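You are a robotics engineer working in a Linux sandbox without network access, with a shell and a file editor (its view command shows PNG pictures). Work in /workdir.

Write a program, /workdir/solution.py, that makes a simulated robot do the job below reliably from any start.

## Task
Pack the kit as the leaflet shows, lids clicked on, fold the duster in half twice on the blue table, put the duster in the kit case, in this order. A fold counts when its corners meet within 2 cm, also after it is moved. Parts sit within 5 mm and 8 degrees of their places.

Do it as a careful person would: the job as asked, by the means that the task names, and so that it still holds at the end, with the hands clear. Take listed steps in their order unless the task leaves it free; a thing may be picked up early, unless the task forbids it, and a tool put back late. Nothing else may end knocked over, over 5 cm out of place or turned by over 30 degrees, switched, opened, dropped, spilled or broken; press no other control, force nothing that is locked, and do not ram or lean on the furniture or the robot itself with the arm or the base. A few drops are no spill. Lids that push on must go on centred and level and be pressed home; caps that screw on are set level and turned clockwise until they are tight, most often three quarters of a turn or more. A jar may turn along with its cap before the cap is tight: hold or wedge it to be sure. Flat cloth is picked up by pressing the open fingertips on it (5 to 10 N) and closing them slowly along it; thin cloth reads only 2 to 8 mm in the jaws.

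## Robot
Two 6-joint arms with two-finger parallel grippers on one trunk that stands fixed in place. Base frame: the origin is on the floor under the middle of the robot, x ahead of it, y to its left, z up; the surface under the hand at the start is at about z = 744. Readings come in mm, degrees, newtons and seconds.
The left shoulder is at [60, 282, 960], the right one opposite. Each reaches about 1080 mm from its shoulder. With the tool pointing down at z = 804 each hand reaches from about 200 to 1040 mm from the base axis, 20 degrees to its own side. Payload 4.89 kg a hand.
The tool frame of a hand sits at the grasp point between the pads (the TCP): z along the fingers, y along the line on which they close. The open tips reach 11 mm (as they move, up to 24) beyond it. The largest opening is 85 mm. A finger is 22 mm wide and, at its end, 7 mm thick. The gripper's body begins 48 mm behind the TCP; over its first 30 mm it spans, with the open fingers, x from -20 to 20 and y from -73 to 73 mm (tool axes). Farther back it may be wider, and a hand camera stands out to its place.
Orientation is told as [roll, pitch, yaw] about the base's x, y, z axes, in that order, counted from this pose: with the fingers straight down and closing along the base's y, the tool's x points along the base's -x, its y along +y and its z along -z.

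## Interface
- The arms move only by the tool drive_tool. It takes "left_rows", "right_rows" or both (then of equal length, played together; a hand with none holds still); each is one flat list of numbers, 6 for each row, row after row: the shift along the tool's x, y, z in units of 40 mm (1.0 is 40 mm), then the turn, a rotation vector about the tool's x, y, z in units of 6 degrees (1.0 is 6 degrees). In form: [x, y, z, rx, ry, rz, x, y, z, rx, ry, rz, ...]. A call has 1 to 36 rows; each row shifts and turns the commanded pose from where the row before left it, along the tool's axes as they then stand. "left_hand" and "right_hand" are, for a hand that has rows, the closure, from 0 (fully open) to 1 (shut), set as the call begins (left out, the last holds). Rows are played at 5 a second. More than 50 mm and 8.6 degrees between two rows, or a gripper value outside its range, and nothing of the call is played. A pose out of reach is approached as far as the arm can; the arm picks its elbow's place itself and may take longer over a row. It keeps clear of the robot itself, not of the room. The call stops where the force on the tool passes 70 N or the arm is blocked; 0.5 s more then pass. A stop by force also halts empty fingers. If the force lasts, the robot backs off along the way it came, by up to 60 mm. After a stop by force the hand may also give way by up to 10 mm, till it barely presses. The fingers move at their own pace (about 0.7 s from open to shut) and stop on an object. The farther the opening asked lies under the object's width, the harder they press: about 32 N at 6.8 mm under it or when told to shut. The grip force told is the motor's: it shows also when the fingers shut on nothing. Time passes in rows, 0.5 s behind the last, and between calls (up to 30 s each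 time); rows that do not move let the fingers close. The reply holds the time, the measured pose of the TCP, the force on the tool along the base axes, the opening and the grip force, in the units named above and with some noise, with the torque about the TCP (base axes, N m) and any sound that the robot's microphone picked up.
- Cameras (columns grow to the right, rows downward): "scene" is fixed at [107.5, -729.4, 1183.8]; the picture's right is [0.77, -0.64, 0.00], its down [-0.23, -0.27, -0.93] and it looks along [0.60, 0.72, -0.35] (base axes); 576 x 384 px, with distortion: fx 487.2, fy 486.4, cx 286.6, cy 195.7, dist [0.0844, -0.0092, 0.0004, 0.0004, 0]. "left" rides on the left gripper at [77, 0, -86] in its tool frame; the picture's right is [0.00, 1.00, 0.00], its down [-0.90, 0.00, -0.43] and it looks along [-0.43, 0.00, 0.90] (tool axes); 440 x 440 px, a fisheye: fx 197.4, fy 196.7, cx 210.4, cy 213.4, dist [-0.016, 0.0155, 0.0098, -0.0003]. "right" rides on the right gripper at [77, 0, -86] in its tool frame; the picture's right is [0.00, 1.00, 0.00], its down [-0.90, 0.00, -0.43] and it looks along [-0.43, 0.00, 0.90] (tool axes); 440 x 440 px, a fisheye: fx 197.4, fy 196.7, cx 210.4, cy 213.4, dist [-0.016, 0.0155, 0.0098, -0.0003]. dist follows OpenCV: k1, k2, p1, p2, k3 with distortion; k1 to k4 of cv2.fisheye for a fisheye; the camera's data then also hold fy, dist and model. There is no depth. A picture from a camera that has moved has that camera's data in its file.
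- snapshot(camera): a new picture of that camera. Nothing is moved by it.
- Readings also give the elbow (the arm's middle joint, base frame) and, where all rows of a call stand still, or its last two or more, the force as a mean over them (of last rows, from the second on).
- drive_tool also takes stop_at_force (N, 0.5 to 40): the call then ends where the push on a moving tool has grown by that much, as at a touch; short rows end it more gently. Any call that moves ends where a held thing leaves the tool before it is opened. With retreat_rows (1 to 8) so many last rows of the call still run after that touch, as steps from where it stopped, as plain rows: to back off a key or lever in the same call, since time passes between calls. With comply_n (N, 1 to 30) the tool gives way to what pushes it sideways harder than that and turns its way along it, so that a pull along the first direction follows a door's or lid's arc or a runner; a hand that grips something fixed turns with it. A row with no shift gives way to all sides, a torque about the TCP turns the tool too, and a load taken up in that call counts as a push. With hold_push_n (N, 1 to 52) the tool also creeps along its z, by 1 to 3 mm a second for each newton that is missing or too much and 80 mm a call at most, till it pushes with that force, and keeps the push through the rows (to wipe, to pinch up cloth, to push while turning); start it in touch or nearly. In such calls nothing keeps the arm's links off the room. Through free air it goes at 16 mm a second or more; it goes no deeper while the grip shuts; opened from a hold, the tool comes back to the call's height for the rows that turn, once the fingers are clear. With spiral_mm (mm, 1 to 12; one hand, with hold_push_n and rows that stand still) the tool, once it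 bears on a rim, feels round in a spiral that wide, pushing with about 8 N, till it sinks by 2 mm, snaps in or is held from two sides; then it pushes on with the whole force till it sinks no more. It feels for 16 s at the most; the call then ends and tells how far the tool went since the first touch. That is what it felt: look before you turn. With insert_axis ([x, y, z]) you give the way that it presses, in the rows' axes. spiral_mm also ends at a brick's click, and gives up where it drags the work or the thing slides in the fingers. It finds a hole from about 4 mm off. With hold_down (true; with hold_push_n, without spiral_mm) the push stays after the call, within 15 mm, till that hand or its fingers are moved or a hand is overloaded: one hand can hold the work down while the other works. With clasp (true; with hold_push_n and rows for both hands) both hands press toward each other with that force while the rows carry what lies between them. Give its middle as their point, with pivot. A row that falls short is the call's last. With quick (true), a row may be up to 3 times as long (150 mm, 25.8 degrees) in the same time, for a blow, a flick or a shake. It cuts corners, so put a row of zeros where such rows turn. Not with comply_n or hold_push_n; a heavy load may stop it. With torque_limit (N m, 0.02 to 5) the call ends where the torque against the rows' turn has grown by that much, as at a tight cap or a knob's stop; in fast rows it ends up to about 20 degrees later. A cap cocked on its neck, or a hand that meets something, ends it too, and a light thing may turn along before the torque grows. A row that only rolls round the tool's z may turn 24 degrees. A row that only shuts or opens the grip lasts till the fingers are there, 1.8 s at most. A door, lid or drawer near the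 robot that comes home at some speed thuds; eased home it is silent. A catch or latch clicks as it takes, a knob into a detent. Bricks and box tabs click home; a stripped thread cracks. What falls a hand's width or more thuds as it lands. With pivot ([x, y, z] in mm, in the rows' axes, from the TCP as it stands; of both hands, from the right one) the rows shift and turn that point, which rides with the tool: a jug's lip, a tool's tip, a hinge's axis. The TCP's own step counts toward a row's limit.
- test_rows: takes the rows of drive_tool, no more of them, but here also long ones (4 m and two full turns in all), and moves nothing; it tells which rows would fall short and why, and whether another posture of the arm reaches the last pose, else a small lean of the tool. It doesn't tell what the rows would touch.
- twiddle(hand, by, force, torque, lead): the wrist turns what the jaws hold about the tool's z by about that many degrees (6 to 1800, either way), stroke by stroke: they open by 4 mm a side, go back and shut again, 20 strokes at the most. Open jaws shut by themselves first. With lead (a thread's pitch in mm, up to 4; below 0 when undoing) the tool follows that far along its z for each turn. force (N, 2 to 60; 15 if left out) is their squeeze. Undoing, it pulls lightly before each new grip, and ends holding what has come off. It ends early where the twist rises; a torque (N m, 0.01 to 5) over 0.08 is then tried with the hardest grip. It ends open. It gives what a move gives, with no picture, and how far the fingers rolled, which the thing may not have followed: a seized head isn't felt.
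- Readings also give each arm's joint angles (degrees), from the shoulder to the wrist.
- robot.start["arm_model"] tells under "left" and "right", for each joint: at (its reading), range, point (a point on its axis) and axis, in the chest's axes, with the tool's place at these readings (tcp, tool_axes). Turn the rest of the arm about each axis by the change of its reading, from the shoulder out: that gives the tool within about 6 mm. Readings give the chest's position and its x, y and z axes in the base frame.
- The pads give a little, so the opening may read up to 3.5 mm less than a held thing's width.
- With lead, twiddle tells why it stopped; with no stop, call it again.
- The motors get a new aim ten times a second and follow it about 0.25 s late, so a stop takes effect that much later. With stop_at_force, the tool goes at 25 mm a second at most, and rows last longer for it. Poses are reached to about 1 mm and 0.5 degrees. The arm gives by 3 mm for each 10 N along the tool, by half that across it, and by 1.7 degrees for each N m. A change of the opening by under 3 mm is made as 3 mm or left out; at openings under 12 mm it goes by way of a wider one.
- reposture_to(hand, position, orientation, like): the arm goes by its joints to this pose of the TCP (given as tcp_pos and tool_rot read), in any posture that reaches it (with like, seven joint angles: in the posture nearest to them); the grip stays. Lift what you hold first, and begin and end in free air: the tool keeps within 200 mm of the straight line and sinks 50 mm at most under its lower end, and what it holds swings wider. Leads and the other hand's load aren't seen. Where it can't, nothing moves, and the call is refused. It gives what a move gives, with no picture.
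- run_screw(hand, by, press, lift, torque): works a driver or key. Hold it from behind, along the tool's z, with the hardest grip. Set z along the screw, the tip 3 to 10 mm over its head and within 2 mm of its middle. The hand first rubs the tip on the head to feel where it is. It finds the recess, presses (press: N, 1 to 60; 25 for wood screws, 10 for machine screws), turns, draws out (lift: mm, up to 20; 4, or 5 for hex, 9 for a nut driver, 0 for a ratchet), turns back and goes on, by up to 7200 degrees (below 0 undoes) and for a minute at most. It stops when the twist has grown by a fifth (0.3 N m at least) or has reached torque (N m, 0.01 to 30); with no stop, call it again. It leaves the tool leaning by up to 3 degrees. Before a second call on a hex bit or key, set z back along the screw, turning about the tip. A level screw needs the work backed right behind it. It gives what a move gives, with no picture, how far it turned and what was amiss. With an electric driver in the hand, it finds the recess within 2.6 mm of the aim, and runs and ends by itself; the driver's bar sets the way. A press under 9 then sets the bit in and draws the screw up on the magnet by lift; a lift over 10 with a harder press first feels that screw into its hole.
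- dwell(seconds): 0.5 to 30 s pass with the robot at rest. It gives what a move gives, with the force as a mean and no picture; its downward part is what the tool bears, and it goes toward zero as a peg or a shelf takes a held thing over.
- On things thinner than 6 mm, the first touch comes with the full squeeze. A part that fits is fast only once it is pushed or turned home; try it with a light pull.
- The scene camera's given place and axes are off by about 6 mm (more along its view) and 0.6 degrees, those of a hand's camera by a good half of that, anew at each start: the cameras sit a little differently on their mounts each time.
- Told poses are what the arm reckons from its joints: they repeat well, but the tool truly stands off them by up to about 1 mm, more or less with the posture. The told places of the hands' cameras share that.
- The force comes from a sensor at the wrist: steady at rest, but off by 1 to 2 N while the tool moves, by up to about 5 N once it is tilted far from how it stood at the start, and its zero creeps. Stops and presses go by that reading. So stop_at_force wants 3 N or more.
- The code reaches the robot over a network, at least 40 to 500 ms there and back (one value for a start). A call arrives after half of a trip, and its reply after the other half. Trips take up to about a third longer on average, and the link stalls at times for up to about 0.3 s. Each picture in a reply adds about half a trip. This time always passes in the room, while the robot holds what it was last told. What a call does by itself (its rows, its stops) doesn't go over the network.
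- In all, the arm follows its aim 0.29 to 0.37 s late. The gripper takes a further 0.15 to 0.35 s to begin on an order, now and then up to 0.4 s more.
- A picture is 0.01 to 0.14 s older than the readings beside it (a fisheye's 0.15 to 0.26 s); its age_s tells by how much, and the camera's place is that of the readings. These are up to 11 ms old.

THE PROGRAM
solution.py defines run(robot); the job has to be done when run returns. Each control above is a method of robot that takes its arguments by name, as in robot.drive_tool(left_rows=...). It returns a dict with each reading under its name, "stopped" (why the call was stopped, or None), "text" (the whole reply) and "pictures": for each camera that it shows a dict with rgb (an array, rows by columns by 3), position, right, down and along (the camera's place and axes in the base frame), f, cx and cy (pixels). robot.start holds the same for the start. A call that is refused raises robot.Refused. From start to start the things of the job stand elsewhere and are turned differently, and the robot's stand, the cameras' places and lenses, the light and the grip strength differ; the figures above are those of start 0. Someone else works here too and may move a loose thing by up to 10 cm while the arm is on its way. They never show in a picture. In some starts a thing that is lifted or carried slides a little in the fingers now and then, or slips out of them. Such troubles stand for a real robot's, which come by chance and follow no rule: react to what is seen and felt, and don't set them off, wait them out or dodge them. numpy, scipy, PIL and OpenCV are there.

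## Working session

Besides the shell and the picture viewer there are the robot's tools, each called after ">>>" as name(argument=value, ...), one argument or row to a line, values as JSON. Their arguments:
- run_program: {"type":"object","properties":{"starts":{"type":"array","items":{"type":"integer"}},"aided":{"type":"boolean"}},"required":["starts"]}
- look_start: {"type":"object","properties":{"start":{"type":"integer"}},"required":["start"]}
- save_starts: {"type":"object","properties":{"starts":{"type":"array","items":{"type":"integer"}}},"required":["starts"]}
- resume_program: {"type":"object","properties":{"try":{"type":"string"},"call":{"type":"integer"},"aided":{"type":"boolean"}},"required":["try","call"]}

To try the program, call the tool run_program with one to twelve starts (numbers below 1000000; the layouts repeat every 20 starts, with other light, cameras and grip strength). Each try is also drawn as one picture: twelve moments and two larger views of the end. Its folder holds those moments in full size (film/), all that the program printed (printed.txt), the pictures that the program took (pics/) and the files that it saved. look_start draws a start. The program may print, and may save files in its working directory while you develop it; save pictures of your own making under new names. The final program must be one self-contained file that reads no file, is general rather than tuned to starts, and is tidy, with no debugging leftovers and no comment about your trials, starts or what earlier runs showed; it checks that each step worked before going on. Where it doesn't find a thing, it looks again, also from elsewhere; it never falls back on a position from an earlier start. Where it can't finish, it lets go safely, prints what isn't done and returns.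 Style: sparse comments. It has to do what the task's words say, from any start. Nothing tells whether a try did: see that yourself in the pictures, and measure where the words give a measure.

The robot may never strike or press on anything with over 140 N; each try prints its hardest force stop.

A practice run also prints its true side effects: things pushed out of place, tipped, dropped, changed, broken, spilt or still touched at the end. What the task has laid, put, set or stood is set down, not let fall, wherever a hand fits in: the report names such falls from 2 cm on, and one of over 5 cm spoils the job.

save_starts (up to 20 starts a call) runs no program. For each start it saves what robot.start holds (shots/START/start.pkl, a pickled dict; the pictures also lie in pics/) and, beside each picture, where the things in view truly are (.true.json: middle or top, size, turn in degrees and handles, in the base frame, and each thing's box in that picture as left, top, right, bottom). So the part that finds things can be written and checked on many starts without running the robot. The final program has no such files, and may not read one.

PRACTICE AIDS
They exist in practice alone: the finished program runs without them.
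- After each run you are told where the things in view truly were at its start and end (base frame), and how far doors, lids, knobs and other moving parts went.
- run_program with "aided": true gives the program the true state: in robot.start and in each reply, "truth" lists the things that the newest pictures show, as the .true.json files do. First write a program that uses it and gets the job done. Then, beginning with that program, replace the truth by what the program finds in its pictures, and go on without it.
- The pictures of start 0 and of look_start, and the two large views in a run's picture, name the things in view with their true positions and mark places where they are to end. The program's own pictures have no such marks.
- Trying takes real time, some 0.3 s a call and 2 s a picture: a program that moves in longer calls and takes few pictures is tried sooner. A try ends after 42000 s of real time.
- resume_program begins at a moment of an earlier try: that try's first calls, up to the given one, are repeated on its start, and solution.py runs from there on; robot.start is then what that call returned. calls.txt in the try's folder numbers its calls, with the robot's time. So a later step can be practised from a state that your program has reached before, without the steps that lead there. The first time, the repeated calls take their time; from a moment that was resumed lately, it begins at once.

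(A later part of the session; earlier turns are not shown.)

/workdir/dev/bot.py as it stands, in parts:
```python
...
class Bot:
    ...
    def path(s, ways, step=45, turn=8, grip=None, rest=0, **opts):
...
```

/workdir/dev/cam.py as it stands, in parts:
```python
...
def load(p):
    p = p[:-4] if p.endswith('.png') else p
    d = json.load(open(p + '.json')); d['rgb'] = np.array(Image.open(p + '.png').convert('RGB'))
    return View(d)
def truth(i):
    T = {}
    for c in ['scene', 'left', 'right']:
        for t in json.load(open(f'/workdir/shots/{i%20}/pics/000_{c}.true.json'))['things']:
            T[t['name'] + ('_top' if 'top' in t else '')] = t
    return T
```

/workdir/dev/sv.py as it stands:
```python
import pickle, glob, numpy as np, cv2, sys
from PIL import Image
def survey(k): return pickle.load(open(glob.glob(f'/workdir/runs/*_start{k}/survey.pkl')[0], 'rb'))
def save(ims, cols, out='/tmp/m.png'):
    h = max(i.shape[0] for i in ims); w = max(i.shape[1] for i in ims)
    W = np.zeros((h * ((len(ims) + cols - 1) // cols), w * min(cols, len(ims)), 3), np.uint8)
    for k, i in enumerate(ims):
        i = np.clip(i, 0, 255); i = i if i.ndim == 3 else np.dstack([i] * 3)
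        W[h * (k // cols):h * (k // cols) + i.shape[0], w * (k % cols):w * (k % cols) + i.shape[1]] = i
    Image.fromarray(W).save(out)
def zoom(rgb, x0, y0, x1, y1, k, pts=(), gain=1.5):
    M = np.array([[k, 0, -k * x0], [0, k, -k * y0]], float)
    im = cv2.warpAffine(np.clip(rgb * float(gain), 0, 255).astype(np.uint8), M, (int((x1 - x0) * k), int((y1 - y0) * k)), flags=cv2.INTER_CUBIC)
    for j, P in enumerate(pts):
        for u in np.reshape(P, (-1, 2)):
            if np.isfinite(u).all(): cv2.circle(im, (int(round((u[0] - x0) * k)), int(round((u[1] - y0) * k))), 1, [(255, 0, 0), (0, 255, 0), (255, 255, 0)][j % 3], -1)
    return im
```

```bash
cd /workdir && cat dev/src/5_pack* dev/src/8_dbg* dev/src/9_run*; cat dev/build.py dev/ed.py dev/off.py dev/pstat.py
```

```text
class Packer:
    """Puts the parts in their places in the case. Heights of feet are counted from the table."""

    def __init__(self, room):
        self.room, self.rig, self.size = room, room.rig, room.size
        self.holder = None

    def girth(self, part):
        return 2 * part.shape.half[0] * self.size

    def holds(self, hand, part):
        return hand == self.holder and -7.5 < self.rig.width(hand) - self.girth(part) < 7

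    def grasp_pose(self, part, xy, foot, yaw):
        return vec(xy[:2], self.room.z + foot + part.hold * self.size - tip_gain(self.girth(part)), yaw, 0, 0)

    def obstacles(self, but):
        """Points of all that stands on the table."""
        room = self.room
        points = [at_height(room.cells[room.yellow][::3], 50.0), at_height(room.cells[room.gap_to_back < 0][::23], 80.0),
                  at_height(room.cells[room.gap_to_case(room.cells) == 0][::5], DECK * self.size)]
        for part in PARTS.values():
            spot = room.spots.get(part.name)
            if part.name in room.packed:
                spot = Spot(room.in_case(part.along, ROW), room.case[2], 0, part.seat * self.size)
            if spot and part is not but:
                points.append(part.shape.cloud(self.size, spot.yaw, spot.tilt)[::4] + vec(spot.xy, spot.floor))
        return np.vstack(points)

    def freest_yaw(self, hand, part, spot):
        """The yaw at which the open hand has most room around the part."""
        ahead, half = heading(hand, spot.xy), min(self.girth(part) + 20, 85) / 2
        yaws = ahead + np.arange(-150, 151, 10) if part.shape.round else wrap(spot.yaw + vec(90, 270), ahead)
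        points = self.obstacles(part) - vec(spot.xy, spot.floor + part.hold * self.size)
        boxes = [((-11, -half - 9, 0), (11, half + 9, 99)), ((-20, -half - 30, 28), (20, half + 30, 199)),
                 ((-45, -73, 70), (45, 73, 199)), ((-105, -25, 88), (0, 25, 199))]

        def room_at(yaw):
            local = points @ spin(0, 0, yaw)
            gap = min(np.maximum(low - local, local - high).max(1).min() for low, high in boxes)
            return min(gap, 25) - abs(yaw - ahead) / 30 - 99 * (abs(yaw - ahead) > 160)

        return max(yaws, key=room_at)

    def carry(self, hand, part, goal, clearance=20):
        """Takes the held part to the goal by the lowest way."""
        room, start, points = self.room, self.rig.pose(hand), self.obstacles(part)
        radius, hold = norm(part.shape.points[:, :2]).max() * self.size, part.hold * self.size
        ground = self.grasp_pose(part, goal, 0, 0)[2]
        sag = np.clip(part.shape.height * self.size - hold - clearance, 2, 25)  # it may slide in the fingers
        t = np.linspace(0, 1, 3 + int(max(norm(goal[:2] - start[:2]) / 20, abs(goal[3] - start[3]) / 7)))[:, None]
        ways = []
        for bend in np.arange(-180, 181, 45):
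            way = start + (goal - start) * t
            way[:, :2] += left_of(unit(goal[:2] - start[:2])) * bend * 4 * t * (1 - t)
            headroom = np.interp(cdist(way[:, :2], points[:, :2]), vec(radius + 22, radius + 34, 90, 112, 125),
                                 vec(-sag, hold + 30, hold + 70, hold + 88, 250))
            foot = np.maximum(points[:, 2] - headroom, 0).max(1) + clearance
            way[:, 2] = ground + foot
            astray = (np.maximum(90 - room.table_coordinates(way)[:, 0], 0) + np.maximum(distance(hand, way) - 890, 0)
                      + np.maximum(330 - distance(hand, way), 0))
            ways.append((norm(np.diff(way[:, :2], axis=0)) @ (foot + astray)[1:], way))
        way = min(ways, key=lambda w: w[0])[1]
        way[-1, 2] = max(way[-1, 2], goal[2])
        self.rig.move({hand: way}, step=28, rest=1)
        if not self.holds(hand, part):
            raise Trouble(f"the {part.name} slipped from the fingers")

    def sight(self, hand, part, spot, within):
        """Checks in a new picture that the part is still there, and tells exactly where."""
        view, z = self.rig.view(hand), self.room.z
        places = spot.xy + grid((-within, -within), (within, within), 2).reshape(-1, 2)
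        spot, score = best_match([view], part, places, z, self.size, spot.tilt, spot.floor)
        place, share = fit_solid(view, part.shape, vec(spot.xy, z + spot.floor), spot.yaw, self.size, spot.tilt)
        dbg_pick(self.room, hand, part, place, score, share, within)  #D
        if score < 0.4:
            raise Trouble(f"the {part.name} is not where it was")
        return spot._replace(xy=place[:2], yaw=place[2]) if share > 0.4 else spot

    def pick(self, hand, part):
        rig, room = self.rig, self.room
        room.park(OTHER[hand])
        spot, here = room.spots[part.name], rig.pose(hand)
        yaw = self.freest_yaw(hand, part, spot)
        over = vec(spot.xy + 60 * toward(yaw), room.z + 125 * self.size, yaw, 0, 0)
        rig.move({hand: [vec(here[:2], max(here[2], over[2]), here[3:]), over]}, grip=self.girth(part) + 20, rest=1)
        spot = room.spots[part.name] = self.sight(hand, part, spot, 20)
        if spot.tilt:
            self.stand_up(hand, part, spot)
            raise Trouble(f"the {part.name} had fallen over")
        grasp = self.grasp_pose(part, spot.xy, spot.floor, yaw if part.shape.round else wrap(spot.yaw + 90, yaw, 180))
        top = room.z + spot.floor + part.shape.height * self.size
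        rig.move({hand: [vec(grasp[:2], over[2], grasp[3:]), vec(grasp[:2], top + 10, grasp[3:])]}, step=35, rest=1)
        if norm(self.sight(hand, part, spot, 14).xy - spot.xy) > 10 + spot.floor:
            raise Trouble(f"the {part.name} has been moved")
        self.seize(hand, part, grasp)

    def seize(self, hand, part, grasp, short=3):
        if self.rig.move({hand: grasp}, step=5, stop_at_force=6) and self.rig.pose(hand)[2] > grasp[2] + short:
            raise Trouble(f"the fingers met something at the {part.name}")
        self.rig.stay([hand], 1, grip=self.girth(part) - 10)
        self.holder = hand
        if not self.holds(hand, part):
            raise Trouble(f"the fingers missed the {part.name}")

    def lower(self, hand, goal):
        """Goes down till the touch; tells how far above the goal it came."""
        if not self.rig.move({hand: goal - vec(0, 0, 8, 0, 0, 0)}, step=3, stop_at_force=4):
            raise Trouble("nothing was felt under the hand")
        return self.rig.pose(hand)[2] - goal[2]

    def let_go(self, hand, part):
        self.rig.stay([hand], 1, grip=self.girth(part) + 9)
        self.holder = None
        self.rig.shift([hand], UP * ((part.shape.height - part.hold) * self.size + 18), step=20)

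    def free_place(self, hand, part, near, clearance=85):
        """Bare table that both this hand and the packing hand reach."""
        room = self.room
        cells = room.cells[::4, ::4].reshape(-1, 2)
        free = np.minimum(ndimage.distance_transform_edt(np.pad(room.bare, 1))[1:-1:4, 1:-1:4].ravel() * 3,
                          cdist(cells, self.obstacles(part)[:, :2]).min(1))
        far = np.maximum(distance(hand, cells), distance(room.packer, cells))
        return cells[(np.minimum(free, clearance) - np.maximum(far, 850) - norm(cells - near) / 50).argmax()]

    def set_down(self, hand, part, clearance=20):
        xy = self.free_place(hand, part, self.rig.pose(hand)[:2])
        yaw = (heading(hand, xy) + heading(self.room.packer, xy)) / 2
        self.carry(hand, part, self.grasp_pose(part, xy, 0, yaw), clearance)
        self.lower(hand, self.grasp_pose(part, xy, 0, yaw))
        self.let_go(hand, part)
        self.room.spots[part.name] = Spot(xy, yaw + 90, 0, 0.0)

    def stand_up(self, hand, part, spot):
        """Takes a lying part with the fingers leaning toward its foot, and sets it down turned upright."""
        rig, room = self.rig, self.room
        ahead, height = heading(hand, spot.xy), part.shape.height * self.size
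        yaw, hold = np.clip(wrap(spot.yaw + 180, ahead), ahead - 168, ahead + 168), max(0.4 * height, 13)
        grasp = vec(spot.xy + toward(yaw) * (height / 2 - hold), room.z + spot.floor + 7, yaw, 30 * toward(yaw))
        rig.move({hand: [grasp + vec(0, 0, 120, 0, 0, 0), grasp + vec(0, 0, 60, 0, 0, 0)]}, rest=1)
        self.seize(hand, part, grasp, short=12)
        xy = self.free_place(hand, part, room.on_table(150, 0), 140)
        yaw = heading(hand, xy) + 90 * SIDE[hand]
        goal = vec(xy, room.z + hold, yaw, -60 * toward(yaw))
        rig.move({hand: [grasp + vec(0, 0, 110, 0, 0, 0), goal + vec(0, 0, 90, 0, 0, 0), goal + vec(0, 0, 30, 0, 0, 0)]},
                 step=25)
        self.lower(hand, goal - vec(0, 0, 10, 0, 0, 0))
        rig.stay([hand], 1, grip=self.girth(part) + 20)
        self.holder = None
        rig.shift([hand], -70 * rig.tool(hand)[1][:, 2], step=15)
        rig.move({hand: [rig.pose(hand) + vec(0, 0, 120, 0, 0, 0), vec(xy, room.z + 200, yaw, 0, 0)]})

    def put(self, hand, part):
        rig, room = self.rig, self.room
        xy, seat = room.in_case(part.along, ROW), part.seat * self.size
        yaw = wrap(room.case[2] + (0 if part.shape.round else 90), heading(hand, xy), 180)
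        self.carry(hand, part, self.grasp_pose(part, xy, seat + 34, yaw))
        half, foot = part.shape.half[::-1] * self.size + 2, TIP - tip_gain(self.girth(part)) + part.hold * self.size
        view = rig.view(hand, held=[(vec(-half, foot - part.shape.height * self.size - 2), vec(half, foot + 2))])
        if not room.track_case([view]):
            raise Trouble("the case is not where it was")
        goal = self.grasp_pose(part, room.in_case(part.along, ROW), seat, wrap(room.case[2], yaw, 90))
        dbg_put(room, hand, part, goal, foot)  #D
        rig.move({hand: vec(goal[:2], min(rig.pose(hand)[2], goal[2] + 24 + part.shape.height / 3), goal[3:])}, step=15, rest=1)
        high = self.lower(hand, goal)
        dbg("high", part.name, high)  #D
        for radius in (3, 6):
            if 3.5 < high < 15 * self.size:
                rig.stay([hand], 3, hold_push_n=10, spiral_mm=radius)
                high, before = rig.pose(hand)[2] - goal[2], high
                dbg("spiral", part.name, rig.pose(hand)[:3] - goal[:3])  #D
                if high < before - 3:
                    break
        if high > 10:
            raise Trouble(f"the {part.name} does not go in")
        self.let_go(hand, part)
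        self.press(hand, part)

    def press(self, hand, part):
        """Feels with shut fingertips that the part is down, and clicks a lid on."""
        rig, pose = self.rig, self.rig.pose(hand)
        top = vec(pose[:2], self.room.z + (part.seat + part.shape.height) * self.size, pose[3], 0, 0)
        rig.stay([hand], 1, grip=0)
        high = self.lower(hand, top)
        home = abs(high) < 3 and not part.on
        dbg("top", part.name, high)  #D
        if part.on and high < 4:
            for force in (35, 52):
                rig.stay([hand], 8, hold_push_n=force)
                home = "snap" in rig.now["text"] or "click" in rig.now["text"]
                dbg("pressed", part.name, force, rig.pose(hand)[:3] - top[:3], home)  #D
                if home:
                    break
            home = home or rig.pose(hand)[2] - top[2] < 0.8
        rig.shift([hand], UP * (15 + 0.46 * rig.force(hand)[2]), step=15)
        if not home:
            rig.stay([hand], 1, grip=self.girth(part) + 16)
            self.seize(hand, part, self.grasp_pose(part, top, part.seat * self.size + high, top[3]))
            raise Trouble(f"the {part.name} is not home")

    def recover(self, part):
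        """Sets down what a hand still holds and takes the hands up."""
        for hand in HANDS:
            if self.holds(hand, part):
                self.set_down(hand, part, 45)
        self.rig.rise(HANDS, self.room.z + 200)

    def pack(self, part):
        room, hand = self.room, self.room.packer
        for attempt in range(9):
            try:
                if attempt:
                    self.recover(part)
                    room.look_again(attempt, part)
                if part.name not in room.spots:
                    raise Trouble(f"the {part.name} was not found")
                if distance(hand, room.spots[part.name].xy) > max(890, distance(OTHER[hand], room.spots[part.name].xy)):
                    self.pick(OTHER[hand], part)
                    self.set_down(OTHER[hand], part)
                self.pick(hand, part)
                self.put(hand, part)
                room.packed.append(part.name)
                return
            except Trouble as trouble:
                reason = trouble
                dbg("TROUBLE", part.name, trouble)  #D
                pass  #D
        self.recover(part)
        raise reason
import pickle, time
np.set_printoptions(precision=2, suppress=True, linewidth=260)
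NAMES = {'black jar': 'black cream jar', 'brown jar': 'brown cream jar', 'black lid': 'black jar lid', 'brown lid': 'brown jar lid', 'brush': 'suede brush', 'bottle': 'cleaner bottle', 'cap': 'bottle cap'}
TRUTH, SHOTS = {}, []
RNG = np.random.default_rng()
INJECT = {n: 1 for n in NAMES}
def dbg(*a):
    with open("log.txt", "a") as f: print(*[round(float(x), 2) if isinstance(x, (float, np.floating)) else x for x in a], file=f)
class Spy:
    def __init__(s, robot):
        s.robot, s.start, s.Refused, s.last = robot, robot.start, robot.Refused, robot.start; s.note(robot.start)
        for h in HANDS: s.shot(h, robot.start)
    def note(s, r):
        for t in r.get('truth') or []: TRUTH[t['name'] + ('_top' if 'top' in t else '')] = t
    def shot(s, h, r):
        SHOTS.append(dict(hand=h, pic=r['pictures'][h], now={k: v for k, v in s.last.items() if k not in ('pictures', 'text', 'truth')}, T=dict(TRUTH), tag=''))
    def snapshot(s, camera):
        r = s.robot.snapshot(camera=camera); s.note(r); s.shot(camera, r); dbg('  #%d' % (len(SHOTS) - 1), camera); return r
    def __getattr__(s, name):
        def call(**k):
            import sys
            if INJECT and sys._getframe(3).f_code.co_name == 'carry' and sys._getframe(4).f_code.co_name == 'put':
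                part = sys._getframe(3).f_locals['part']; rows = k['right_rows']; n = len(rows) // 6
                if n < 36 and n > 3 and INJECT.pop(part.name, 0):
                    cut = 6 * max(1, n - 4 - int(RNG.integers(0, 12))); w = s.last['right_gripper_width']
                    s.robot.drive_tool(right_rows=rows[:cut]); s.robot.drive_tool(right_rows=rows[cut:cut + 18], right_hand=1 - (w + 6) / 85)
                    r = s.last = s.robot.drive_tool(right_rows=[0, 0, -.5, 0, 0, 0] * 3); r['stopped'] = 'injected'; return r
            r = s.last = getattr(s.robot, name)(**k); s.note(r)
            hs = [h for h in HANDS if h + '_rows' in k] or HANDS
            extra = [l[:110] for l in r['text'].split('\n') if not l.startswith(('left_', 'right_', 'chest', 'time', 'truth')) and 'joints allow' not in l]
            dbg('    %.1f' % r['time'], *['%s=%.2f' % (a[:9], b) for a, b in k.items() if 'rows' not in a], *['%s %s %s F%s w%.1f' % (h[0], r[h + '_tcp_pos'], r[h + '_tool_rot'], r[h + '_force'], r[h + '_gripper_width']) for h in hs], *extra)
            return r
        return call
def tag(name, **k): SHOTS[-1].update(tag=name, **k)
def dbg_save():
    pickle.dump(SHOTS, open('shots.pkl', 'wb'))
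def state(room): return dict(z=room.z, size=room.size, case=room.case, errors={h: c.error.copy() for h, c in room.rig.cameras.items()}, tints={h: c.tint for h, c in room.rig.cameras.items()}, packed=list(room.packed), front=room.front, inward=room.inward, depth=room.depth, length=room.length)
def dbg_parts(room, views):
    tag('survey', room=state(room))
    if not TRUTH: return
    c, t = TRUTH['kit case'], TRUTH['blue table_top']; n = toward(wrap(t['yaw'], 0, 90))
    dbg('SURVEY dz', room.z - t['top'][2], 'case', room.case[:2] - c['centre'][:2], wrap(room.case[2] - c['yaw']), 'ds', 100 * room.size - c['size'][0] / 2.48, 'front', room.table_coordinates(vec(t['top'][:2]) - n * t['size'][1] / 2), bearing(room.inward) - bearing(n), room.depth, room.length,
        'parts', [int(norm(room.spots[n].xy - TRUTH[m]['centre'][:2])) if n in room.spots else None for n, m in NAMES.items() if n not in room.packed])
def dbg_lost(room, part, options):
    tag('lost', part=part.name, room=state(room))
    if not TRUTH: return
    t = TRUTH[NAMES[part.name]]
    dbg('LOST', part.name, 'true tilt', t['tilt'], 'foot', t['foot_top_z'][0] - room.z, 'casegap', room.gap_to_case(vec(t['centre'])), [(int(norm(s.xy - t['centre'][:2])), s.tilt, int(s.floor), round(float(c), 2)) for s, c in sorted(options, key=lambda o: -o[1])[:4]])
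def dbg_pick(room, hand, part, place, score, share, within):
    tag('pick' if within > 10 else 'near', part=part.name, room=state(room))
    if TRUTH: dbg('PICK' if within > 10 else 'NEAR', hand, part.name, (place[:2] - TRUTH[NAMES[part.name]]['centre'][:2]) @ room.rig.tool(hand)[1][:2, :2], score, share)
def dbg_put(room, hand, part, goal, foot):
    tag('put', part=part.name, room=state(room))
    if not TRUTH: return
    p, R = room.rig.tool(hand); t = TRUTH[NAMES[part.name]]
    dbg('HELD', part.name, (t['centre'] - p) @ R - UP * (foot - part.shape.height * room.size / 2), t.get('tilt'))
def dbg_done(room, part):
    tag('done', part=part.name, room=state(room))
    if not TRUTH: return
    t = TRUTH[NAMES[part.name]]
    dbg('DONE', part.name, t['centre'] - vec(room.in_case(part.along, ROW), room.z + (part.seat + part.shape.height / 2) * room.size), t.get('tilt'))
def run(robot):
    robot = Spy(robot)  #D
    try:
        room = Room(Rig(robot))
        room.survey(0)
        packer = Packer(room)
        for part in PARTS.values():
            packer.pack(part)
    except Trouble as trouble:
        print("Not done:", trouble)
    finally:  #D
        dbg_save()  #D
"""build.py [final] [out]: joins src/*.py; lines ending in #D and files named *dbg* are dropped in the final build"""
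import glob, sys, re
final = 'final' in sys.argv
out = []
for f in sorted(glob.glob('/workdir/dev/src/*.py')):
    if final and 'dbg' in f: continue
    t = ''.join(l for l in open(f) if not (final and l.rstrip().endswith('#D')))
    out.append(t.strip('\n'))
text = '\n\n\n'.join(out) + '\n'
compile(text, 'solution.py', 'exec')
open('/workdir/solution.py', 'w').write(text)
print(len(text.split('\n')), 'lines')
import glob
def sub(n,*pairs):
    f=glob.glob('/workdir/dev/src/%s*.py'%n)[0]; t=open(f).read()
    for a,b in pairs:
        assert a in t,(f,a); t=t.replace(a,b)
    open(f,'w').write(t)
def cut(n,a,b,new):
    f=glob.glob('/workdir/dev/src/%s*.py'%n)[0]; t=open(f).read(); i=t.index(a); j=t.index(b,i) if b else len(t)
    open(f,'w').write(t[:i]+new+t[j:])
"""offline access to runs/X/shots.pkl"""
import sys, glob, pickle, os, time; sys.path[:0]=['/workdir','/workdir/dev']
import solution as S_
from solution import *
from sv import save, zoom
S_.dbg=lambda *a: None
def loud(): S_.dbg=lambda *a: print('  ',*a)
def shots(run,k): return pickle.load(open(f'/workdir/runs/{run:03d}_start{k}/shots.pkl','rb'))
def starts(run): return sorted(int(d.split('start')[-1]) for d in glob.glob(f'/workdir/runs/{run:03d}_start*'))
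def room_at(SH,i):
    st=next((s['room'] for s in SH[i::-1] if 'room' in s),None) or next(s['room'] for s in SH if 'room' in s)
    rig=Rig.__new__(Rig); rig.cameras={h:Camera() for h in HANDS}; room=Room.__new__(Room); room.rig=rig; room.packer='right'
    for h in HANDS: rig.cameras[h].error=st['errors'][h].copy(); rig.cameras[h].tint=st['tints'][h]
    room.__dict__.update(st); return room
def view_of(room,s,**k):
    room.rig.now=s['now']; return room.rig.view(s['hand'],s['pic'],**k)
import glob,re,collections,sys,numpy as np
np.set_printoptions(precision=2,suppress=True,linewidth=200)
D=collections.defaultdict(list)
for f in sorted(glob.glob('/workdir/runs/%03d_*/log.txt'%int(sys.argv[1]))):
    for l in open(f):
        w=l.split()
        if w and w[0] in('PICK','NEAR','HELD','high','spiral','top','pressed','track'):
            part=re.search('jar|lid|brush|bottle|cap|$',l)[0]
            v=[float(x) for x in re.findall(r'-?\d+\.?\d*(?:e-?\d+)?',l.replace('True','1').replace('False','0'))]
            D[(w[0],part) if w[1]!='left' else (w[0],'left')].append(v)
for k in sorted(D): a=np.array(D[k]); print(*k,len(a),np.median(a,0),a.min(0),a.max(0))
```

```bash
cd /workdir && cat dev/cl0.py dev/bot.py dev/show.sh dev/mont.py dev/sv.py; cat dev/stack.py; ls runs | tr '\n' ' '
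```

```text
from bot import *
from pack0 import *
def unit(v): return v / np.linalg.norm(v)
def ang(v): return np.degrees(np.arctan2(v[1], v[0]))
def pinch(b, h, xy, yaw, zt, w=30, f=7, lean=0, toward=0, up=70, see=False):
    R = down(yaw, lean, toward); z = R[:, 2]
    at = lambda dz: V(xy, zt + dz + 11 * np.sin(np.radians(lean))) - z * tip(w)
    b.move(h, at(up), R, grip=w); b.move(h, at(12), R, step=30, rest=1)
    b.by(h, [0, 0, -20], step=3, stop_at_force=4)
    if see: b.look(h)
    b.still(h, 2, hold_push_n=f); b.still(h, 5, grip=0, hold_push_n=f)
    if see: b.look(h)
    b.by(h, [0, 0, 12], step=6)
def overview(b, xy, h='left', z=960):
    o = 'right' if h == 'left' else 'left'
    b.move(h, V(xy[0] + 20, xy[1], z), down(0, -10, 0), grip=85); return b.cloth(h)
def both(b, m, e, half, z, yaw=None, **k):
    e = V(e, 0); a = ang(e)
    return b.path({'left': [(V(m, z) + e * half, down(a - 180))], 'right': [(V(m, z) - e * half, down(a))]}, **k)
def stretch(b, far=200, f=4):
    e = unit(b.p('left') - b.p('right'))
    b.path({'left': [(b.p('left') + e * far / 2, None)], 'right': [(b.p('right') - e * far / 2, None)]}, step=4, stop_at_force=f)
    d = np.linalg.norm(b.p('left') - b.p('right')); log('span', d); return d / 2
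import cv2
from PIL import Image
def yellow(rgb):
    a = cv2.GaussianBlur(rgb.astype(np.float32), (0, 0), .7)
    return (np.minimum(a[..., 0], a[..., 1]) - a[..., 2]) / (a.sum(-1) + 15)
def outline(v, c, zt, name=None, C=None, r=300):
    X, Y = np.meshgrid(np.arange(c[0] + r, c[0] - r, -1.), np.arange(c[1] + r, c[1] - r, -1.), indexing='ij')
    P = np.stack([X, Y, np.full_like(X, zt + 2)], -1)
    m = (v.sample(P, yellow(v.rgb)) > .17).astype(np.uint8)
    m = cv2.morphologyEx(m, cv2.MORPH_OPEN, np.ones((3, 3)))
    k = max(cv2.findContours(m, cv2.RETR_EXTERNAL, cv2.CHAIN_APPROX_NONE)[0], key=cv2.contourArea)
    if name:
        im = np.clip(v.sample(P) * 1.3, 0, 255).astype(np.uint8)
        if C is not None:
            for i, q in enumerate(C):
                u = (int(c[1] + r - q[1]), int(c[0] + r - q[0])); cv2.circle(im, u, 3, (255, 0, 0), 1); cv2.putText(im, str(i), (u[0] + 5, u[1]), 0, .4, (255, 0, 0))
        Image.fromarray(im).save(name)
    k = k[:, 0]
    return np.stack([c[0] + r - k[:, 1], c[1] + r - k[:, 0]], -1).astype(float)
NS = [0]
def topview(b, h, c, zt, z=960):
    b.move(h, V(c[0] + 40, c[1], z), down(0, -5, 0), grip=85, rest=1); C = b.cloth(h); v = b.look(h); NS[0] += 1
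    return outline(v, c, zt, 'top%02d.png' % NS[0], C), C
def lay(b, m, e, half, zt, d, L=300, step=15, extra=30):
    d = V(d); m = V(m)
    both(b, m - d * (L / 2 + extra), e, half, zt + L + 50, step=30); b.call('dwell', seconds=2); b.cloth()
    both(b, m - d * (L / 2 + extra), e, half, zt + L + 20, step=step)
    both(b, m + d * (L / 2 - 40), e, half, zt + 55, step=step)
    both(b, m + d * L / 2, e, half, zt + 30, step=step); b.cloth()
def release(b, hs, w=30, up=80):
    b.still(hs, 3, grip=w); b.path({h: [(b.p(h) + V(0, 0, 20), None)] for h in hs}, step=10); b.path({h: [(b.p(h) + V(0, 0, up), None)] for h in hs})
def pinch2(b, pts, Rs, zt, w=34, f=7, up=60):
    at = lambda h, dz: V(pts[h], zt + dz + 11 * np.hypot(*Rs[h][:2, 2])) - Rs[h][:, 2] * tip(w)
    b.path({h: [(at(h, up), Rs[h])] for h in pts}, grip=w); b.path({h: [(at(h, 10), Rs[h])] for h in pts}, step=25, rest=1)
    b.still(list(pts), 5, hold_push_n=f); b.still(list(pts), 5, grip=0, hold_push_n=f)
    b.path({h: [(b.p(h) + V(0, 0, 12), None)] for h in pts}, step=6); log('WIDTH', [b.w(h) for h in pts])
def tips(b, h): return b.p(h) + b.R(h)[:, 2] * 24.5
def fold(b, src, dst, Rs, zt, hgt, end=6, tilt=0, n=8, step=15):
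    hs = list(src); ways = {h: [] for h in hs}
    d = unit(np.mean([dst[h] - src[h] for h in hs], 0))
    for t in np.linspace(0, 1, n + 1)[1:]:
        for h in hs:
            R = Rot.from_rotvec(np.radians(tilt * t) * V(-d[1], d[0], 0)).as_matrix() @ Rs[h]
            u = (1 - np.cos(np.pi * t)) / 2 * .5 + t * .5
            ways[h].append((V(src[h] + (dst[h] - src[h]) * u, zt + 8 + (end - 8) * t + hgt * np.sin(np.pi * t)) - R[:, 2] * 24.5, R))
    b.path(ways, step=step, rest=1); return V(d, 0)
def rect(K):
    B = cv2.boxPoints(cv2.minAreaRect(K.astype(np.float32))).astype(float)
    a, c = B[1] - B[0], B[2] - B[1]
    if np.linalg.norm(a) < np.linalg.norm(c): a, c = c, a
    return B.mean(0), unit(a), np.linalg.norm(a), np.linalg.norm(c)
def hang_lay(b, H, d, zt, Lh=145, extra=40, step=12, end=5, back=None):
    d = V(d, 0); P = {h: V(b.p(h)[:2], zt + 24.5) for h in H}
    b.path({h: [(P[h] + Z * (Lh + 25), None)] for h in H}, step=20); b.cloth()
    s = -d * (Lh / 2 + extra if back is None else back)
    b.path({h: [(P[h] + s + Z * (Lh + 25), None)] for h in H}, step=20, rest=5); b.cloth()
    b.path({h: [(P[h] + s + Z * (Lh + 5), None), (P[h] + s + d * (Lh * .9) + Z * 25, None), (P[h] + s + d * (Lh + extra) + Z * end, None)] for h in H}, step=step); b.cloth()
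    return d
def edge_pinch(b, h, p, out, zt, w=38, lean=20, f=5, gap=3, yaw=None):
    """p on the edge, out = outward unit; outer fingertip lands gap outside the edge"""
    R = down(near(ang(out) + 90, azim(h, p)) if yaw is None else yaw, lean, ang(-out)); z = R[:, 2]
    o = R[:, 1] * np.sign(R[:2, 1] @ out)
    at = lambda dz: V(p + out * gap, zt + dz + 7 * np.sin(np.radians(lean))) - o * w / 2 - z * tip(w)
    b.move(h, at(70), R, grip=w); b.move(h, at(12), R, step=25, rest=1)
    b.by(h, -Z * 20, step=3, stop_at_force=3); b.look(h)
    b.still(h, 2, hold_push_n=f); b.still(h, 5, grip=0, hold_push_n=f); log('WIDTH', b.w(h))
    return R
import numpy as np, time
from scipy.spatial.transform import Rotation as Rot
from cam import View
R0 = np.diag([-1., 1., -1.])
Z = np.array([0, 0, 1.])
def rot(rpy): return Rot.from_euler('xyz', rpy, degrees=True).as_matrix() @ R0
def down(yaw, lean=0, toward=0):
    a = np.radians(toward)
    return Rot.from_rotvec(np.radians(lean) * np.array([np.sin(a), -np.cos(a), 0])).as_matrix() @ rot([0, 0, yaw])
def V(*a): return np.array([v for x in a for v in np.ravel(x)], float)
def tip(w): return 11 + 57 * (np.sqrt(1 - (w / 114 - .1045) ** 2) - .768)

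def log(*a):
    with open('log.txt','a') as f: print(*a, file=f)
class Bot:
    def __init__(s, robot):
        s.robot = robot; s.r = dict(robot.start); s.T = {}; s.note(robot.start); s.verbose = True
    def note(s, r):
        for t in r.get('truth') or []: s.T[t['name'] + ('_top' if 'top' in t else '')] = t
    def call(s, name, **k):
        t = time.time()
        r = getattr(s.robot, name)(**k); s.note(r)
        if 'left_tcp_pos' in r:
            s.r = r
            if s.verbose:
                hs = [h for h in ('left', 'right') if h + '_rows' in k] or ['left', 'right']
                extra = [l for l in r['text'].split('\n') if not l.startswith(('left_', 'right_', 'chest', 'time', 'truth')) and 'joints allow' not in l]
                log('%.1f [%.1f]' % (r['time'], time.time() - t), {a: b for a, b in k.items() if 'rows' not in a}, *['%s %s %s F%s w%.1f g%.0f' % (h[0], r[h + '_tcp_pos'], r[h + '_tool_rot'], r[h + '_force'], r[h + '_gripper_width'], r[h + '_finger_force']) for h in hs], *[e[:90] for e in extra])
        return r
    def p(s, h): return np.array(s.r[h + '_tcp_pos'], float)
    def R(s, h): return rot(s.r[h + '_tool_rot'])
    def w(s, h): return s.r[h + '_gripper_width']
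    def F(s, h): return np.array(s.r[h + '_force'], float)
    def look(s, c): return View(s.call('snapshot', camera=c)['pictures'][c])
    def path(s, ways, step=45, turn=8, grip=None, rest=0, **opts):
        rows = {h: [] for h in ways}; cur = {h: (s.p(h), s.R(h)) for h in ways}
        for i in range(len(next(iter(ways.values())))):
            seg = {}
            for h in ways:
                q, S = ways[h][i]; p, R = cur[h]; S = R if S is None else S; q = p if q is None else np.array(q, float)
                seg[h] = (R, q - p, Rot.from_matrix(R.T @ S).as_rotvec()); cur[h] = (q, S)
            n = int(max(max(1, np.ceil(np.linalg.norm(d) / step), np.ceil(np.degrees(np.linalg.norm(v)) / turn)) for _, d, v in seg.values()))
            for h, (R, d, v) in seg.items():
                for j in range(n):
                    Ri = R @ Rot.from_rotvec(v * j / n).as_matrix()
                    rows[h].append(np.r_[Ri.T @ d / n / 40, np.degrees(v) / n / 6])
        for h in rows: rows[h] += [np.zeros(6)] * rest
        N = len(next(iter(rows.values())))
        for a in range(0, N, 36):
            k = {h + '_rows': [float(x) for x in np.ravel(rows[h][a:a + 36])] for h in rows}
            if grip is not None:
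                for h in rows: k[h + '_hand'] = float(np.clip(1 - grip / 85, 0, 1))
            r = s.call('drive_tool', **k, **opts)
            if r['stopped']: break
        return r
    def move(s, h, p=None, R=None, **k): return s.path({h: [(p, R)]}, **k)
    def by(s, h, d, **k): return s.move(h, s.p(h) + V(d), **k)
    def still(s, hs, n=1, grip=None, **opts):
        hs = [hs] if isinstance(hs, str) else hs
        k = {h + '_rows': [0.] * 6 * n for h in hs}
        if grip is not None:
            for h in hs: k[h + '_hand'] = float(np.clip(1 - grip / 85, 0, 1))
        return s.call('drive_tool', **k, **opts)
    def cloth(s, cam='scene'):
        s.look(cam); t = s.T['duster']; log('  CLOTH', [[int(v) for v in c] for c in t['own_corners']], t['lies_open'], t['top_z'], t['centre']); return np.array(t['own_corners'])
#!/bin/bash
# show.sh N [cols] [scale] [grep]
cd /workdir; R=$(ls -d runs/* | tail -1); grep -E "${4:-CLOTH|span|stopped|reach|heard}" $R/log.txt | cut -c1-230; tail -1 $R/calls.txt; python3 dev/mont.py $(ls $R/pics/*.png | sort -V | tail -$1) -c ${2:-3} -s ${3:-1}
import sys
from PIL import Image, ImageDraw
def mont(files, out, cols=3, scale=1.0, rot=0, crop=None):
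    ims=[Image.open(f).convert('RGB') for f in files]
    if crop: ims=[i.crop(crop) for i in ims]
    ims=[i.rotate(rot) .resize((int(i.width*scale),int(i.height*scale)),Image.LANCZOS) for i in ims]
    w=max(i.width for i in ims); h=max(i.height for i in ims)
    W=Image.new('RGB',(w*min(cols,len(ims)),h*((len(ims)+cols-1)//cols)))
    d=ImageDraw.Draw(W)
    for k,i in enumerate(ims):
        W.paste(i,(w*(k%cols),h*(k//cols)))
        d.text((w*(k%cols)+2,h*(k//cols)+2),files[k].split('/')[-1][:-4],fill=(255,255,0))
    W.save(out)
if __name__=='__main__':
    import argparse
    a=argparse.ArgumentParser(); a.add_argument('f',nargs='+'); a.add_argument('-o',default='/tmp/m.png'); a.add_argument('-c',type=int,default=3); a.add_argument('-s',type=float,default=1); a.add_argument('-r',type=int,default=0); a.add_argument('-k',default=None)
    a=a.parse_args(); mont(a.f,a.o,a.c,a.s,a.r,tuple(map(int,a.k.split(','))) if a.k else None)
import pickle, glob, numpy as np, cv2, sys
from PIL import Image
def survey(k): return pickle.load(open(glob.glob(f'/workdir/runs/*_start{k}/survey.pkl')[0], 'rb'))
def save(ims, cols, out='/tmp/m.png'):
    h = max(i.shape[0] for i in ims); w = max(i.shape[1] for i in ims)
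    W = np.zeros((h * ((len(ims) + cols - 1) // cols), w * min(cols, len(ims)), 3), np.uint8)
    for k, i in enumerate(ims):
        i = np.clip(i, 0, 255); i = i if i.ndim == 3 else np.dstack([i] * 3)
        W[h * (k // cols):h * (k // cols) + i.shape[0], w * (k % cols):w * (k % cols) + i.shape[1]] = i
    Image.fromarray(W).save(out)
def zoom(rgb, x0, y0, x1, y1, k, pts=(), gain=1.5):
    M = np.array([[k, 0, -k * x0], [0, k, -k * y0]], float)
    im = cv2.warpAffine(np.clip(rgb * float(gain), 0, 255).astype(np.uint8), M, (int((x1 - x0) * k), int((y1 - y0) * k)), flags=cv2.INTER_CUBIC)
    for j, P in enumerate(pts):
        for u in np.reshape(P, (-1, 2)):
            if np.isfinite(u).all(): cv2.circle(im, (int(round((u[0] - x0) * k)), int(round((u[1] - y0) * k))), 1, [(255, 0, 0), (0, 255, 0), (255, 255, 0)][j % 3], -1)
    return im
import sys
from PIL import Image
I=[Image.open(k) for k in sys.argv[1:]]; W=Image.new('RGB',(max(i.width for i in I),sum(i.height for i in I))); y=0
for i in I: W.paste(i,(0,y)); y+=i.height
W.save('/tmp/m.png')
002_start0 003_start0 004_start0 005_start0 006_start0 007_start0 008_start0 009_start0 010_start0 011_start0 012_start0 013_start0 014_start0 015_start0 016_start0 017_start0 018_start0 019_start0 020_start0 021_start0 022_start0 023_start20 023_start21 023_start22 023_start23 023_start24 023_start25 023_start26 023_start27 024_start28 024_start29 024_start30 024_start31 024_start32 024_start33 024_start34 024_start35 024_start36 024_start37 024_start38 024_start39 025_start32 025_start34 025_start37 025_start39 025_start40 025_start41 025_start42 025_start43 025_start44 025_start45 025_start46 025_start47 026_start34 026_start37 026_start41 026_start46 026_start48 026_start49 026_start50 026_start51 
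```

```bash
cd /workdir && python3 - <<'E'
import json,glob
for f in sorted(glob.glob('shots/0/pics/*.true.json'))[:1]:
    d=json.load(open(f))
    for t in (d if isinstance(d,list) else d.get('things',d)): print(t)
E
grep -h -E "TROUBLE|LOST" runs/026_start41/log.txt | head -30
```

```text
{'name': 'kit case', 'centre': [675.0, -247.0, 755.0], 'size': [248.0, 273.0, 22.0], 'yaw': -24.0, 'tilt': 0, 'foot_top_z': [744.0, 767.0], 'box': [8, 145, 80, 257]}
{'name': 'cleaner bottle', 'centre': [567.0, 92.0, 788.0], 'size': [33.0, 33.0, 87.0], 'yaw': -39.0, 'tilt': 0, 'foot_top_z': [744.0, 831.0], 'box': [107, 156, 132, 177]}
{'name': 'suede brush', 'centre': [522.0, 364.0, 760.0], 'size': [28.0, 70.0, 31.0], 'yaw': -90.0, 'tilt': 0, 'foot_top_z': [744.0, 775.0], 'box': [239, 124, 257, 159]}
{'name': 'brown cream jar', 'centre': [545.0, 181.0, 763.0], 'size': [44.0, 44.0, 37.0], 'yaw': 136.0, 'tilt': 0, 'foot_top_z': [744.0, 781.0], 'box': [148, 142, 172, 164]}
{'name': 'black cream jar', 'centre': [627.0, -17.0, 763.0], 'size': [44.0, 44.0, 37.0], 'yaw': -140.0, 'tilt': 0, 'foot_top_z': [744.0, 781.0], 'box': [78, 181, 100, 203]}
{'name': 'bottle cap', 'centre': [759.0, 98.0, 755.0], 'size': [23.0, 23.0, 21.0], 'yaw': -77.0, 'tilt': 0, 'foot_top_z': [744.0, 766.0], 'box': [132, 231, 142, 242]}
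{'name': 'brown jar lid', 'centre': [510.0, 271.0, 750.0], 'size': [47.0, 47.0, 11.0], 'yaw': 9.0, 'tilt': 0, 'foot_top_z': [744.0, 755.0], 'box': [191, 124, 213, 147]}
{'name': 'black jar lid', 'centre': [748.0, 8.0, 750.0], 'size': [47.0, 47.0, 11.0], 'yaw': -51.0, 'tilt': 0, 'foot_top_z': [744.0, 755.0], 'box': [100, 222, 117, 240]}
{'name': 'duster', 'centre': [761.0, 336.0, 765.0], 'corners': [[684.0, 399.0, 749.0], [730.0, 229.0, 750.0], [880.0, 333.0, 764.0], [852.0, 423.0, 745.0]], 'top_z': 803.0, 'own_corners': [[684.0, 399.0, 749.0], [746.0, 334.0, 745.0], [716.0, 282.0, 745.0], [852.0, 423.0, 745.0]], 'lies_open': 0.28, 'box': [186, 210, 265, 276]}
{'name': 'blue table', 'top': [781.0, -2.0, 744.0], 'size': [1290.0, 710.0], 'yaw': -87.0}
{'name': 'kit case', 'top': [657.0, -286.0, 748.0], 'size': [241.0, 180.0], 'yaw': -24.0}
TROUBLE black jar injected
LOST black jar true tilt 0 foot 0.95 casegap 134.8 [(196, 0, 23, 0.47), (2, 90, 0, 0.44), (1, 0, 0, 0.43), (196, 90, 23, 0.42)]
TROUBLE black jar the fingers missed the black jar
LOST black jar true tilt 0 foot 0.95 casegap 134.66 [(206, 0, 23, 0.56), (192, 0, 23, 0.49), (2, 90, 0, 0.48), (1, 0, 0, 0.45)]
TROUBLE black jar the fingers missed the black jar
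LOST black jar true tilt 0 foot 0.95 casegap 134.6 [(2, 0, 0, 0.47), (3, 90, 0, 0.45), (193, 0, 23, 0.4), (197, 90, 23, 0.39)]
TROUBLE black jar the black jar is not where it was
LOST black jar true tilt 0 foot 0.95 casegap 54.61 [(1, 90, 0, 0.65), (119, 0, 23, 0.6), (5, 0, 0, 0.58), (119, 90, 23, 0.46)]
TROUBLE black jar stopped in row 7 (right hand): the held thing left the tool; the commanded pose is now the measured one
LOST black jar true tilt 0 foot 0.95 casegap 52.97 [(4, 90, 0, 0.62), (9, 0, 0, 0.54), (128, 0, 23, 0.39), (126, 90, 23, 0.39)]
TROUBLE black jar the black jar had fallen over
LOST black jar true tilt 90 foot -9.05 casegap 249.9 [(309, 0, 23, 0.51), (0, 90, 0, 0.48), (3, 0, 0, 0.46), (6, 90, 0, 0.42)]
TROUBLE black jar the fingers missed the black jar
LOST black jar true tilt 90 foot -9.05 casegap 249.88 [(313, 0, 23, 0.44), (313, 90, 23, 0.39), (4, 0, 0, 0.39), (0, 90, 0, 0.37)]
TROUBLE black jar the fingers missed the black jar
LOST black jar true tilt 90 foot -9.05 casegap 249.9 [(305, 0, 23, 0.56), (308, 0, 23, 0.52), (308, 90, 23, 0.46), (305, 90, 23, 0.43)]
TROUBLE black jar the fingers missed the black jar
```

```bash
cd /workdir && ls runs/0{07,08,09,10,11,12,13,16,19,20,21,22}_start0/*.png 2>/dev/null | tr '\n' ' '; python3 - <<'E'
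import json,glob,numpy as np,sys
sys.path.insert(0,'dev')
from cam import truth
for i in range(20):
    T=truth(i)
    if i==0: print(list(T))
    t=T['blue table_top'] if 'blue table_top' in T else T['blue table']; c=T['kit case']; d=T['duster']
    a=np.radians((t['yaw']+45)%90-45); n=np.array([np.cos(a),np.sin(a)]); f=np.array(t['top'][:2])-n*355
    b=np.radians(c['yaw']); R=np.array([[np.cos(b),-np.sin(b)],[np.sin(b),np.cos(b)]])
    K=np.array(c['centre'][:2])+np.array([[1,1],[1,-1],[-1,1],[-1,-1]])*np.array(c['size'][:2])/2@R.T
    print(i,'front',f.round(),'case',c['centre'][:2],c['yaw'],'ymax',K[:,1].max().round(),'duster',d['centre'][:2],d['lies_open'],'distR',np.hypot(d['centre'][0]-60,d['centre'][1]+420).round())
E
```

```text
runs/007_start0/film.png runs/008_start0/film.png runs/009_start0/film.png runs/010_start0/film.png runs/010_start0/top01.png runs/010_start0/top02.png runs/011_start0/film.png runs/011_start0/top01.png runs/011_start0/top02.png runs/012_start0/film.png runs/012_start0/top01.png runs/013_start0/film.png runs/013_start0/top01.png runs/016_start0/film.png runs/016_start0/top01.png runs/016_start0/top02.png runs/019_start0/film.png runs/019_start0/top01.png runs/020_start0/film.png runs/020_start0/top01.png runs/020_start0/top02.png runs/021_start0/film.png runs/021_start0/top01.png runs/021_start0/top02.png runs/022_start0/film.png runs/022_start0/top01.png ['kit case', 'cleaner bottle', 'suede brush', 'brown cream jar', 'black cream jar', 'bottle cap', 'brown jar lid', 'black jar lid', 'duster', 'blue table_top', 'kit case_top']
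0 front [426. -21.] case [675.0, -247.0] -24.0 ymax -72.0 duster [761.0, 336.0] 0.28 distR 1031.0
1 front [237.  82.] case [505.0, -304.0] -7.0 ymax -132.0 duster [544.0, 387.0] 0.28 distR 941.0
2 front [ 471. -150.] case [712.0, -408.0] 97.0 ymax -262.0 duster [845.0, 79.0] 0.23 distR 930.0
3 front [326. -85.] case [630.0, -339.0] 95.0 ymax -190.0 duster [660.0, 234.0] 0.26 distR 888.0
4 front [564. -75.] case [803.0, -214.0] -158.0 ymax -23.0 duster [897.0, 207.0] 0.26 distR 1046.0
5 front [497. -18.] case [730.0, -323.0] 95.0 ymax -179.0 duster [862.0, 288.0] 0.33 distR 1070.0
6 front [451. -76.] case [736.0, -411.0] -15.0 ymax -234.0 duster [791.0, 165.0] 0.25 distR 936.0
7 front [484. -47.] case [747.0, -373.0] -81.0 ymax -212.0 duster [862.0, 164.0] 0.25 distR 992.0
8 front [527. -57.] case [808.0, -438.0] 91.0 ymax -300.0 duster [908.0, 220.0] 0.25 distR 1062.0
9 front [ 527. -141.] case [749.0, -574.0] -57.0 ymax -389.0 duster [926.0, 137.0] 0.3 distR 1030.0
10 front [ 543. -128.] case [776.0, -389.0] -47.0 ymax -191.0 duster [895.0, 204.0] 0.25 distR 1042.0
11 front [558. -62.] case [828.0, -319.0] -122.0 ymax -138.0 duster [916.0, 178.0] 0.32 distR 1044.0
12 front [513.  96.] case [756.0, -90.0] -144.0 ymax 97.0 duster [885.0, 431.0] 0.25 distR 1185.0
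13 front [409.  66.] case [697.0, -186.0] -16.0 ymax -16.0 duster [752.0, 364.0] 0.24 distR 1046.0
14 front [ 413. -139.] case [701.0, -441.0] 106.0 ymax -274.0 duster [766.0, 168.0] 0.22 distR 919.0
15 front [ 368. -145.] case [539.0, -520.0] -109.0 ymax -332.0 duster [767.0, 90.0] 0.27 distR 872.0
16 front [386. -16.] case [657.0, -190.0] 9.0 ymax -27.0 duster [728.0, 293.0] 0.29 distR 977.0
17 front [523.   2.] case [768.0, -219.0] 99.0 ymax -61.0 duster [879.0, 311.0] 0.25 distR 1098.0
18 front [525.  16.] case [776.0, -159.0] 126.0 ymax 35.0 duster [903.0, 324.0] 0.28 distR 1124.0
19 front [ 465. -130.] case [756.0, -327.0] 78.0 ymax -172.0 duster [799.0, 224.0] 0.26 distR 980.0
```

```bash
cd /workdir && python3 dev/mont.py runs/010_start0/top01.png runs/010_start0/top02.png runs/011_start0/top01.png runs/011_start0/top02.png runs/012_start0/top01.png runs/013_start0/top01.png runs/016_start0/top01.png runs/016_start0/top02.png runs/019_start0/top01.png runs/020_start0/top02.png runs/021_start0/top02.png runs/022_start0/top01.png -c 4 -s 0.75
```

```text
(no output)
```

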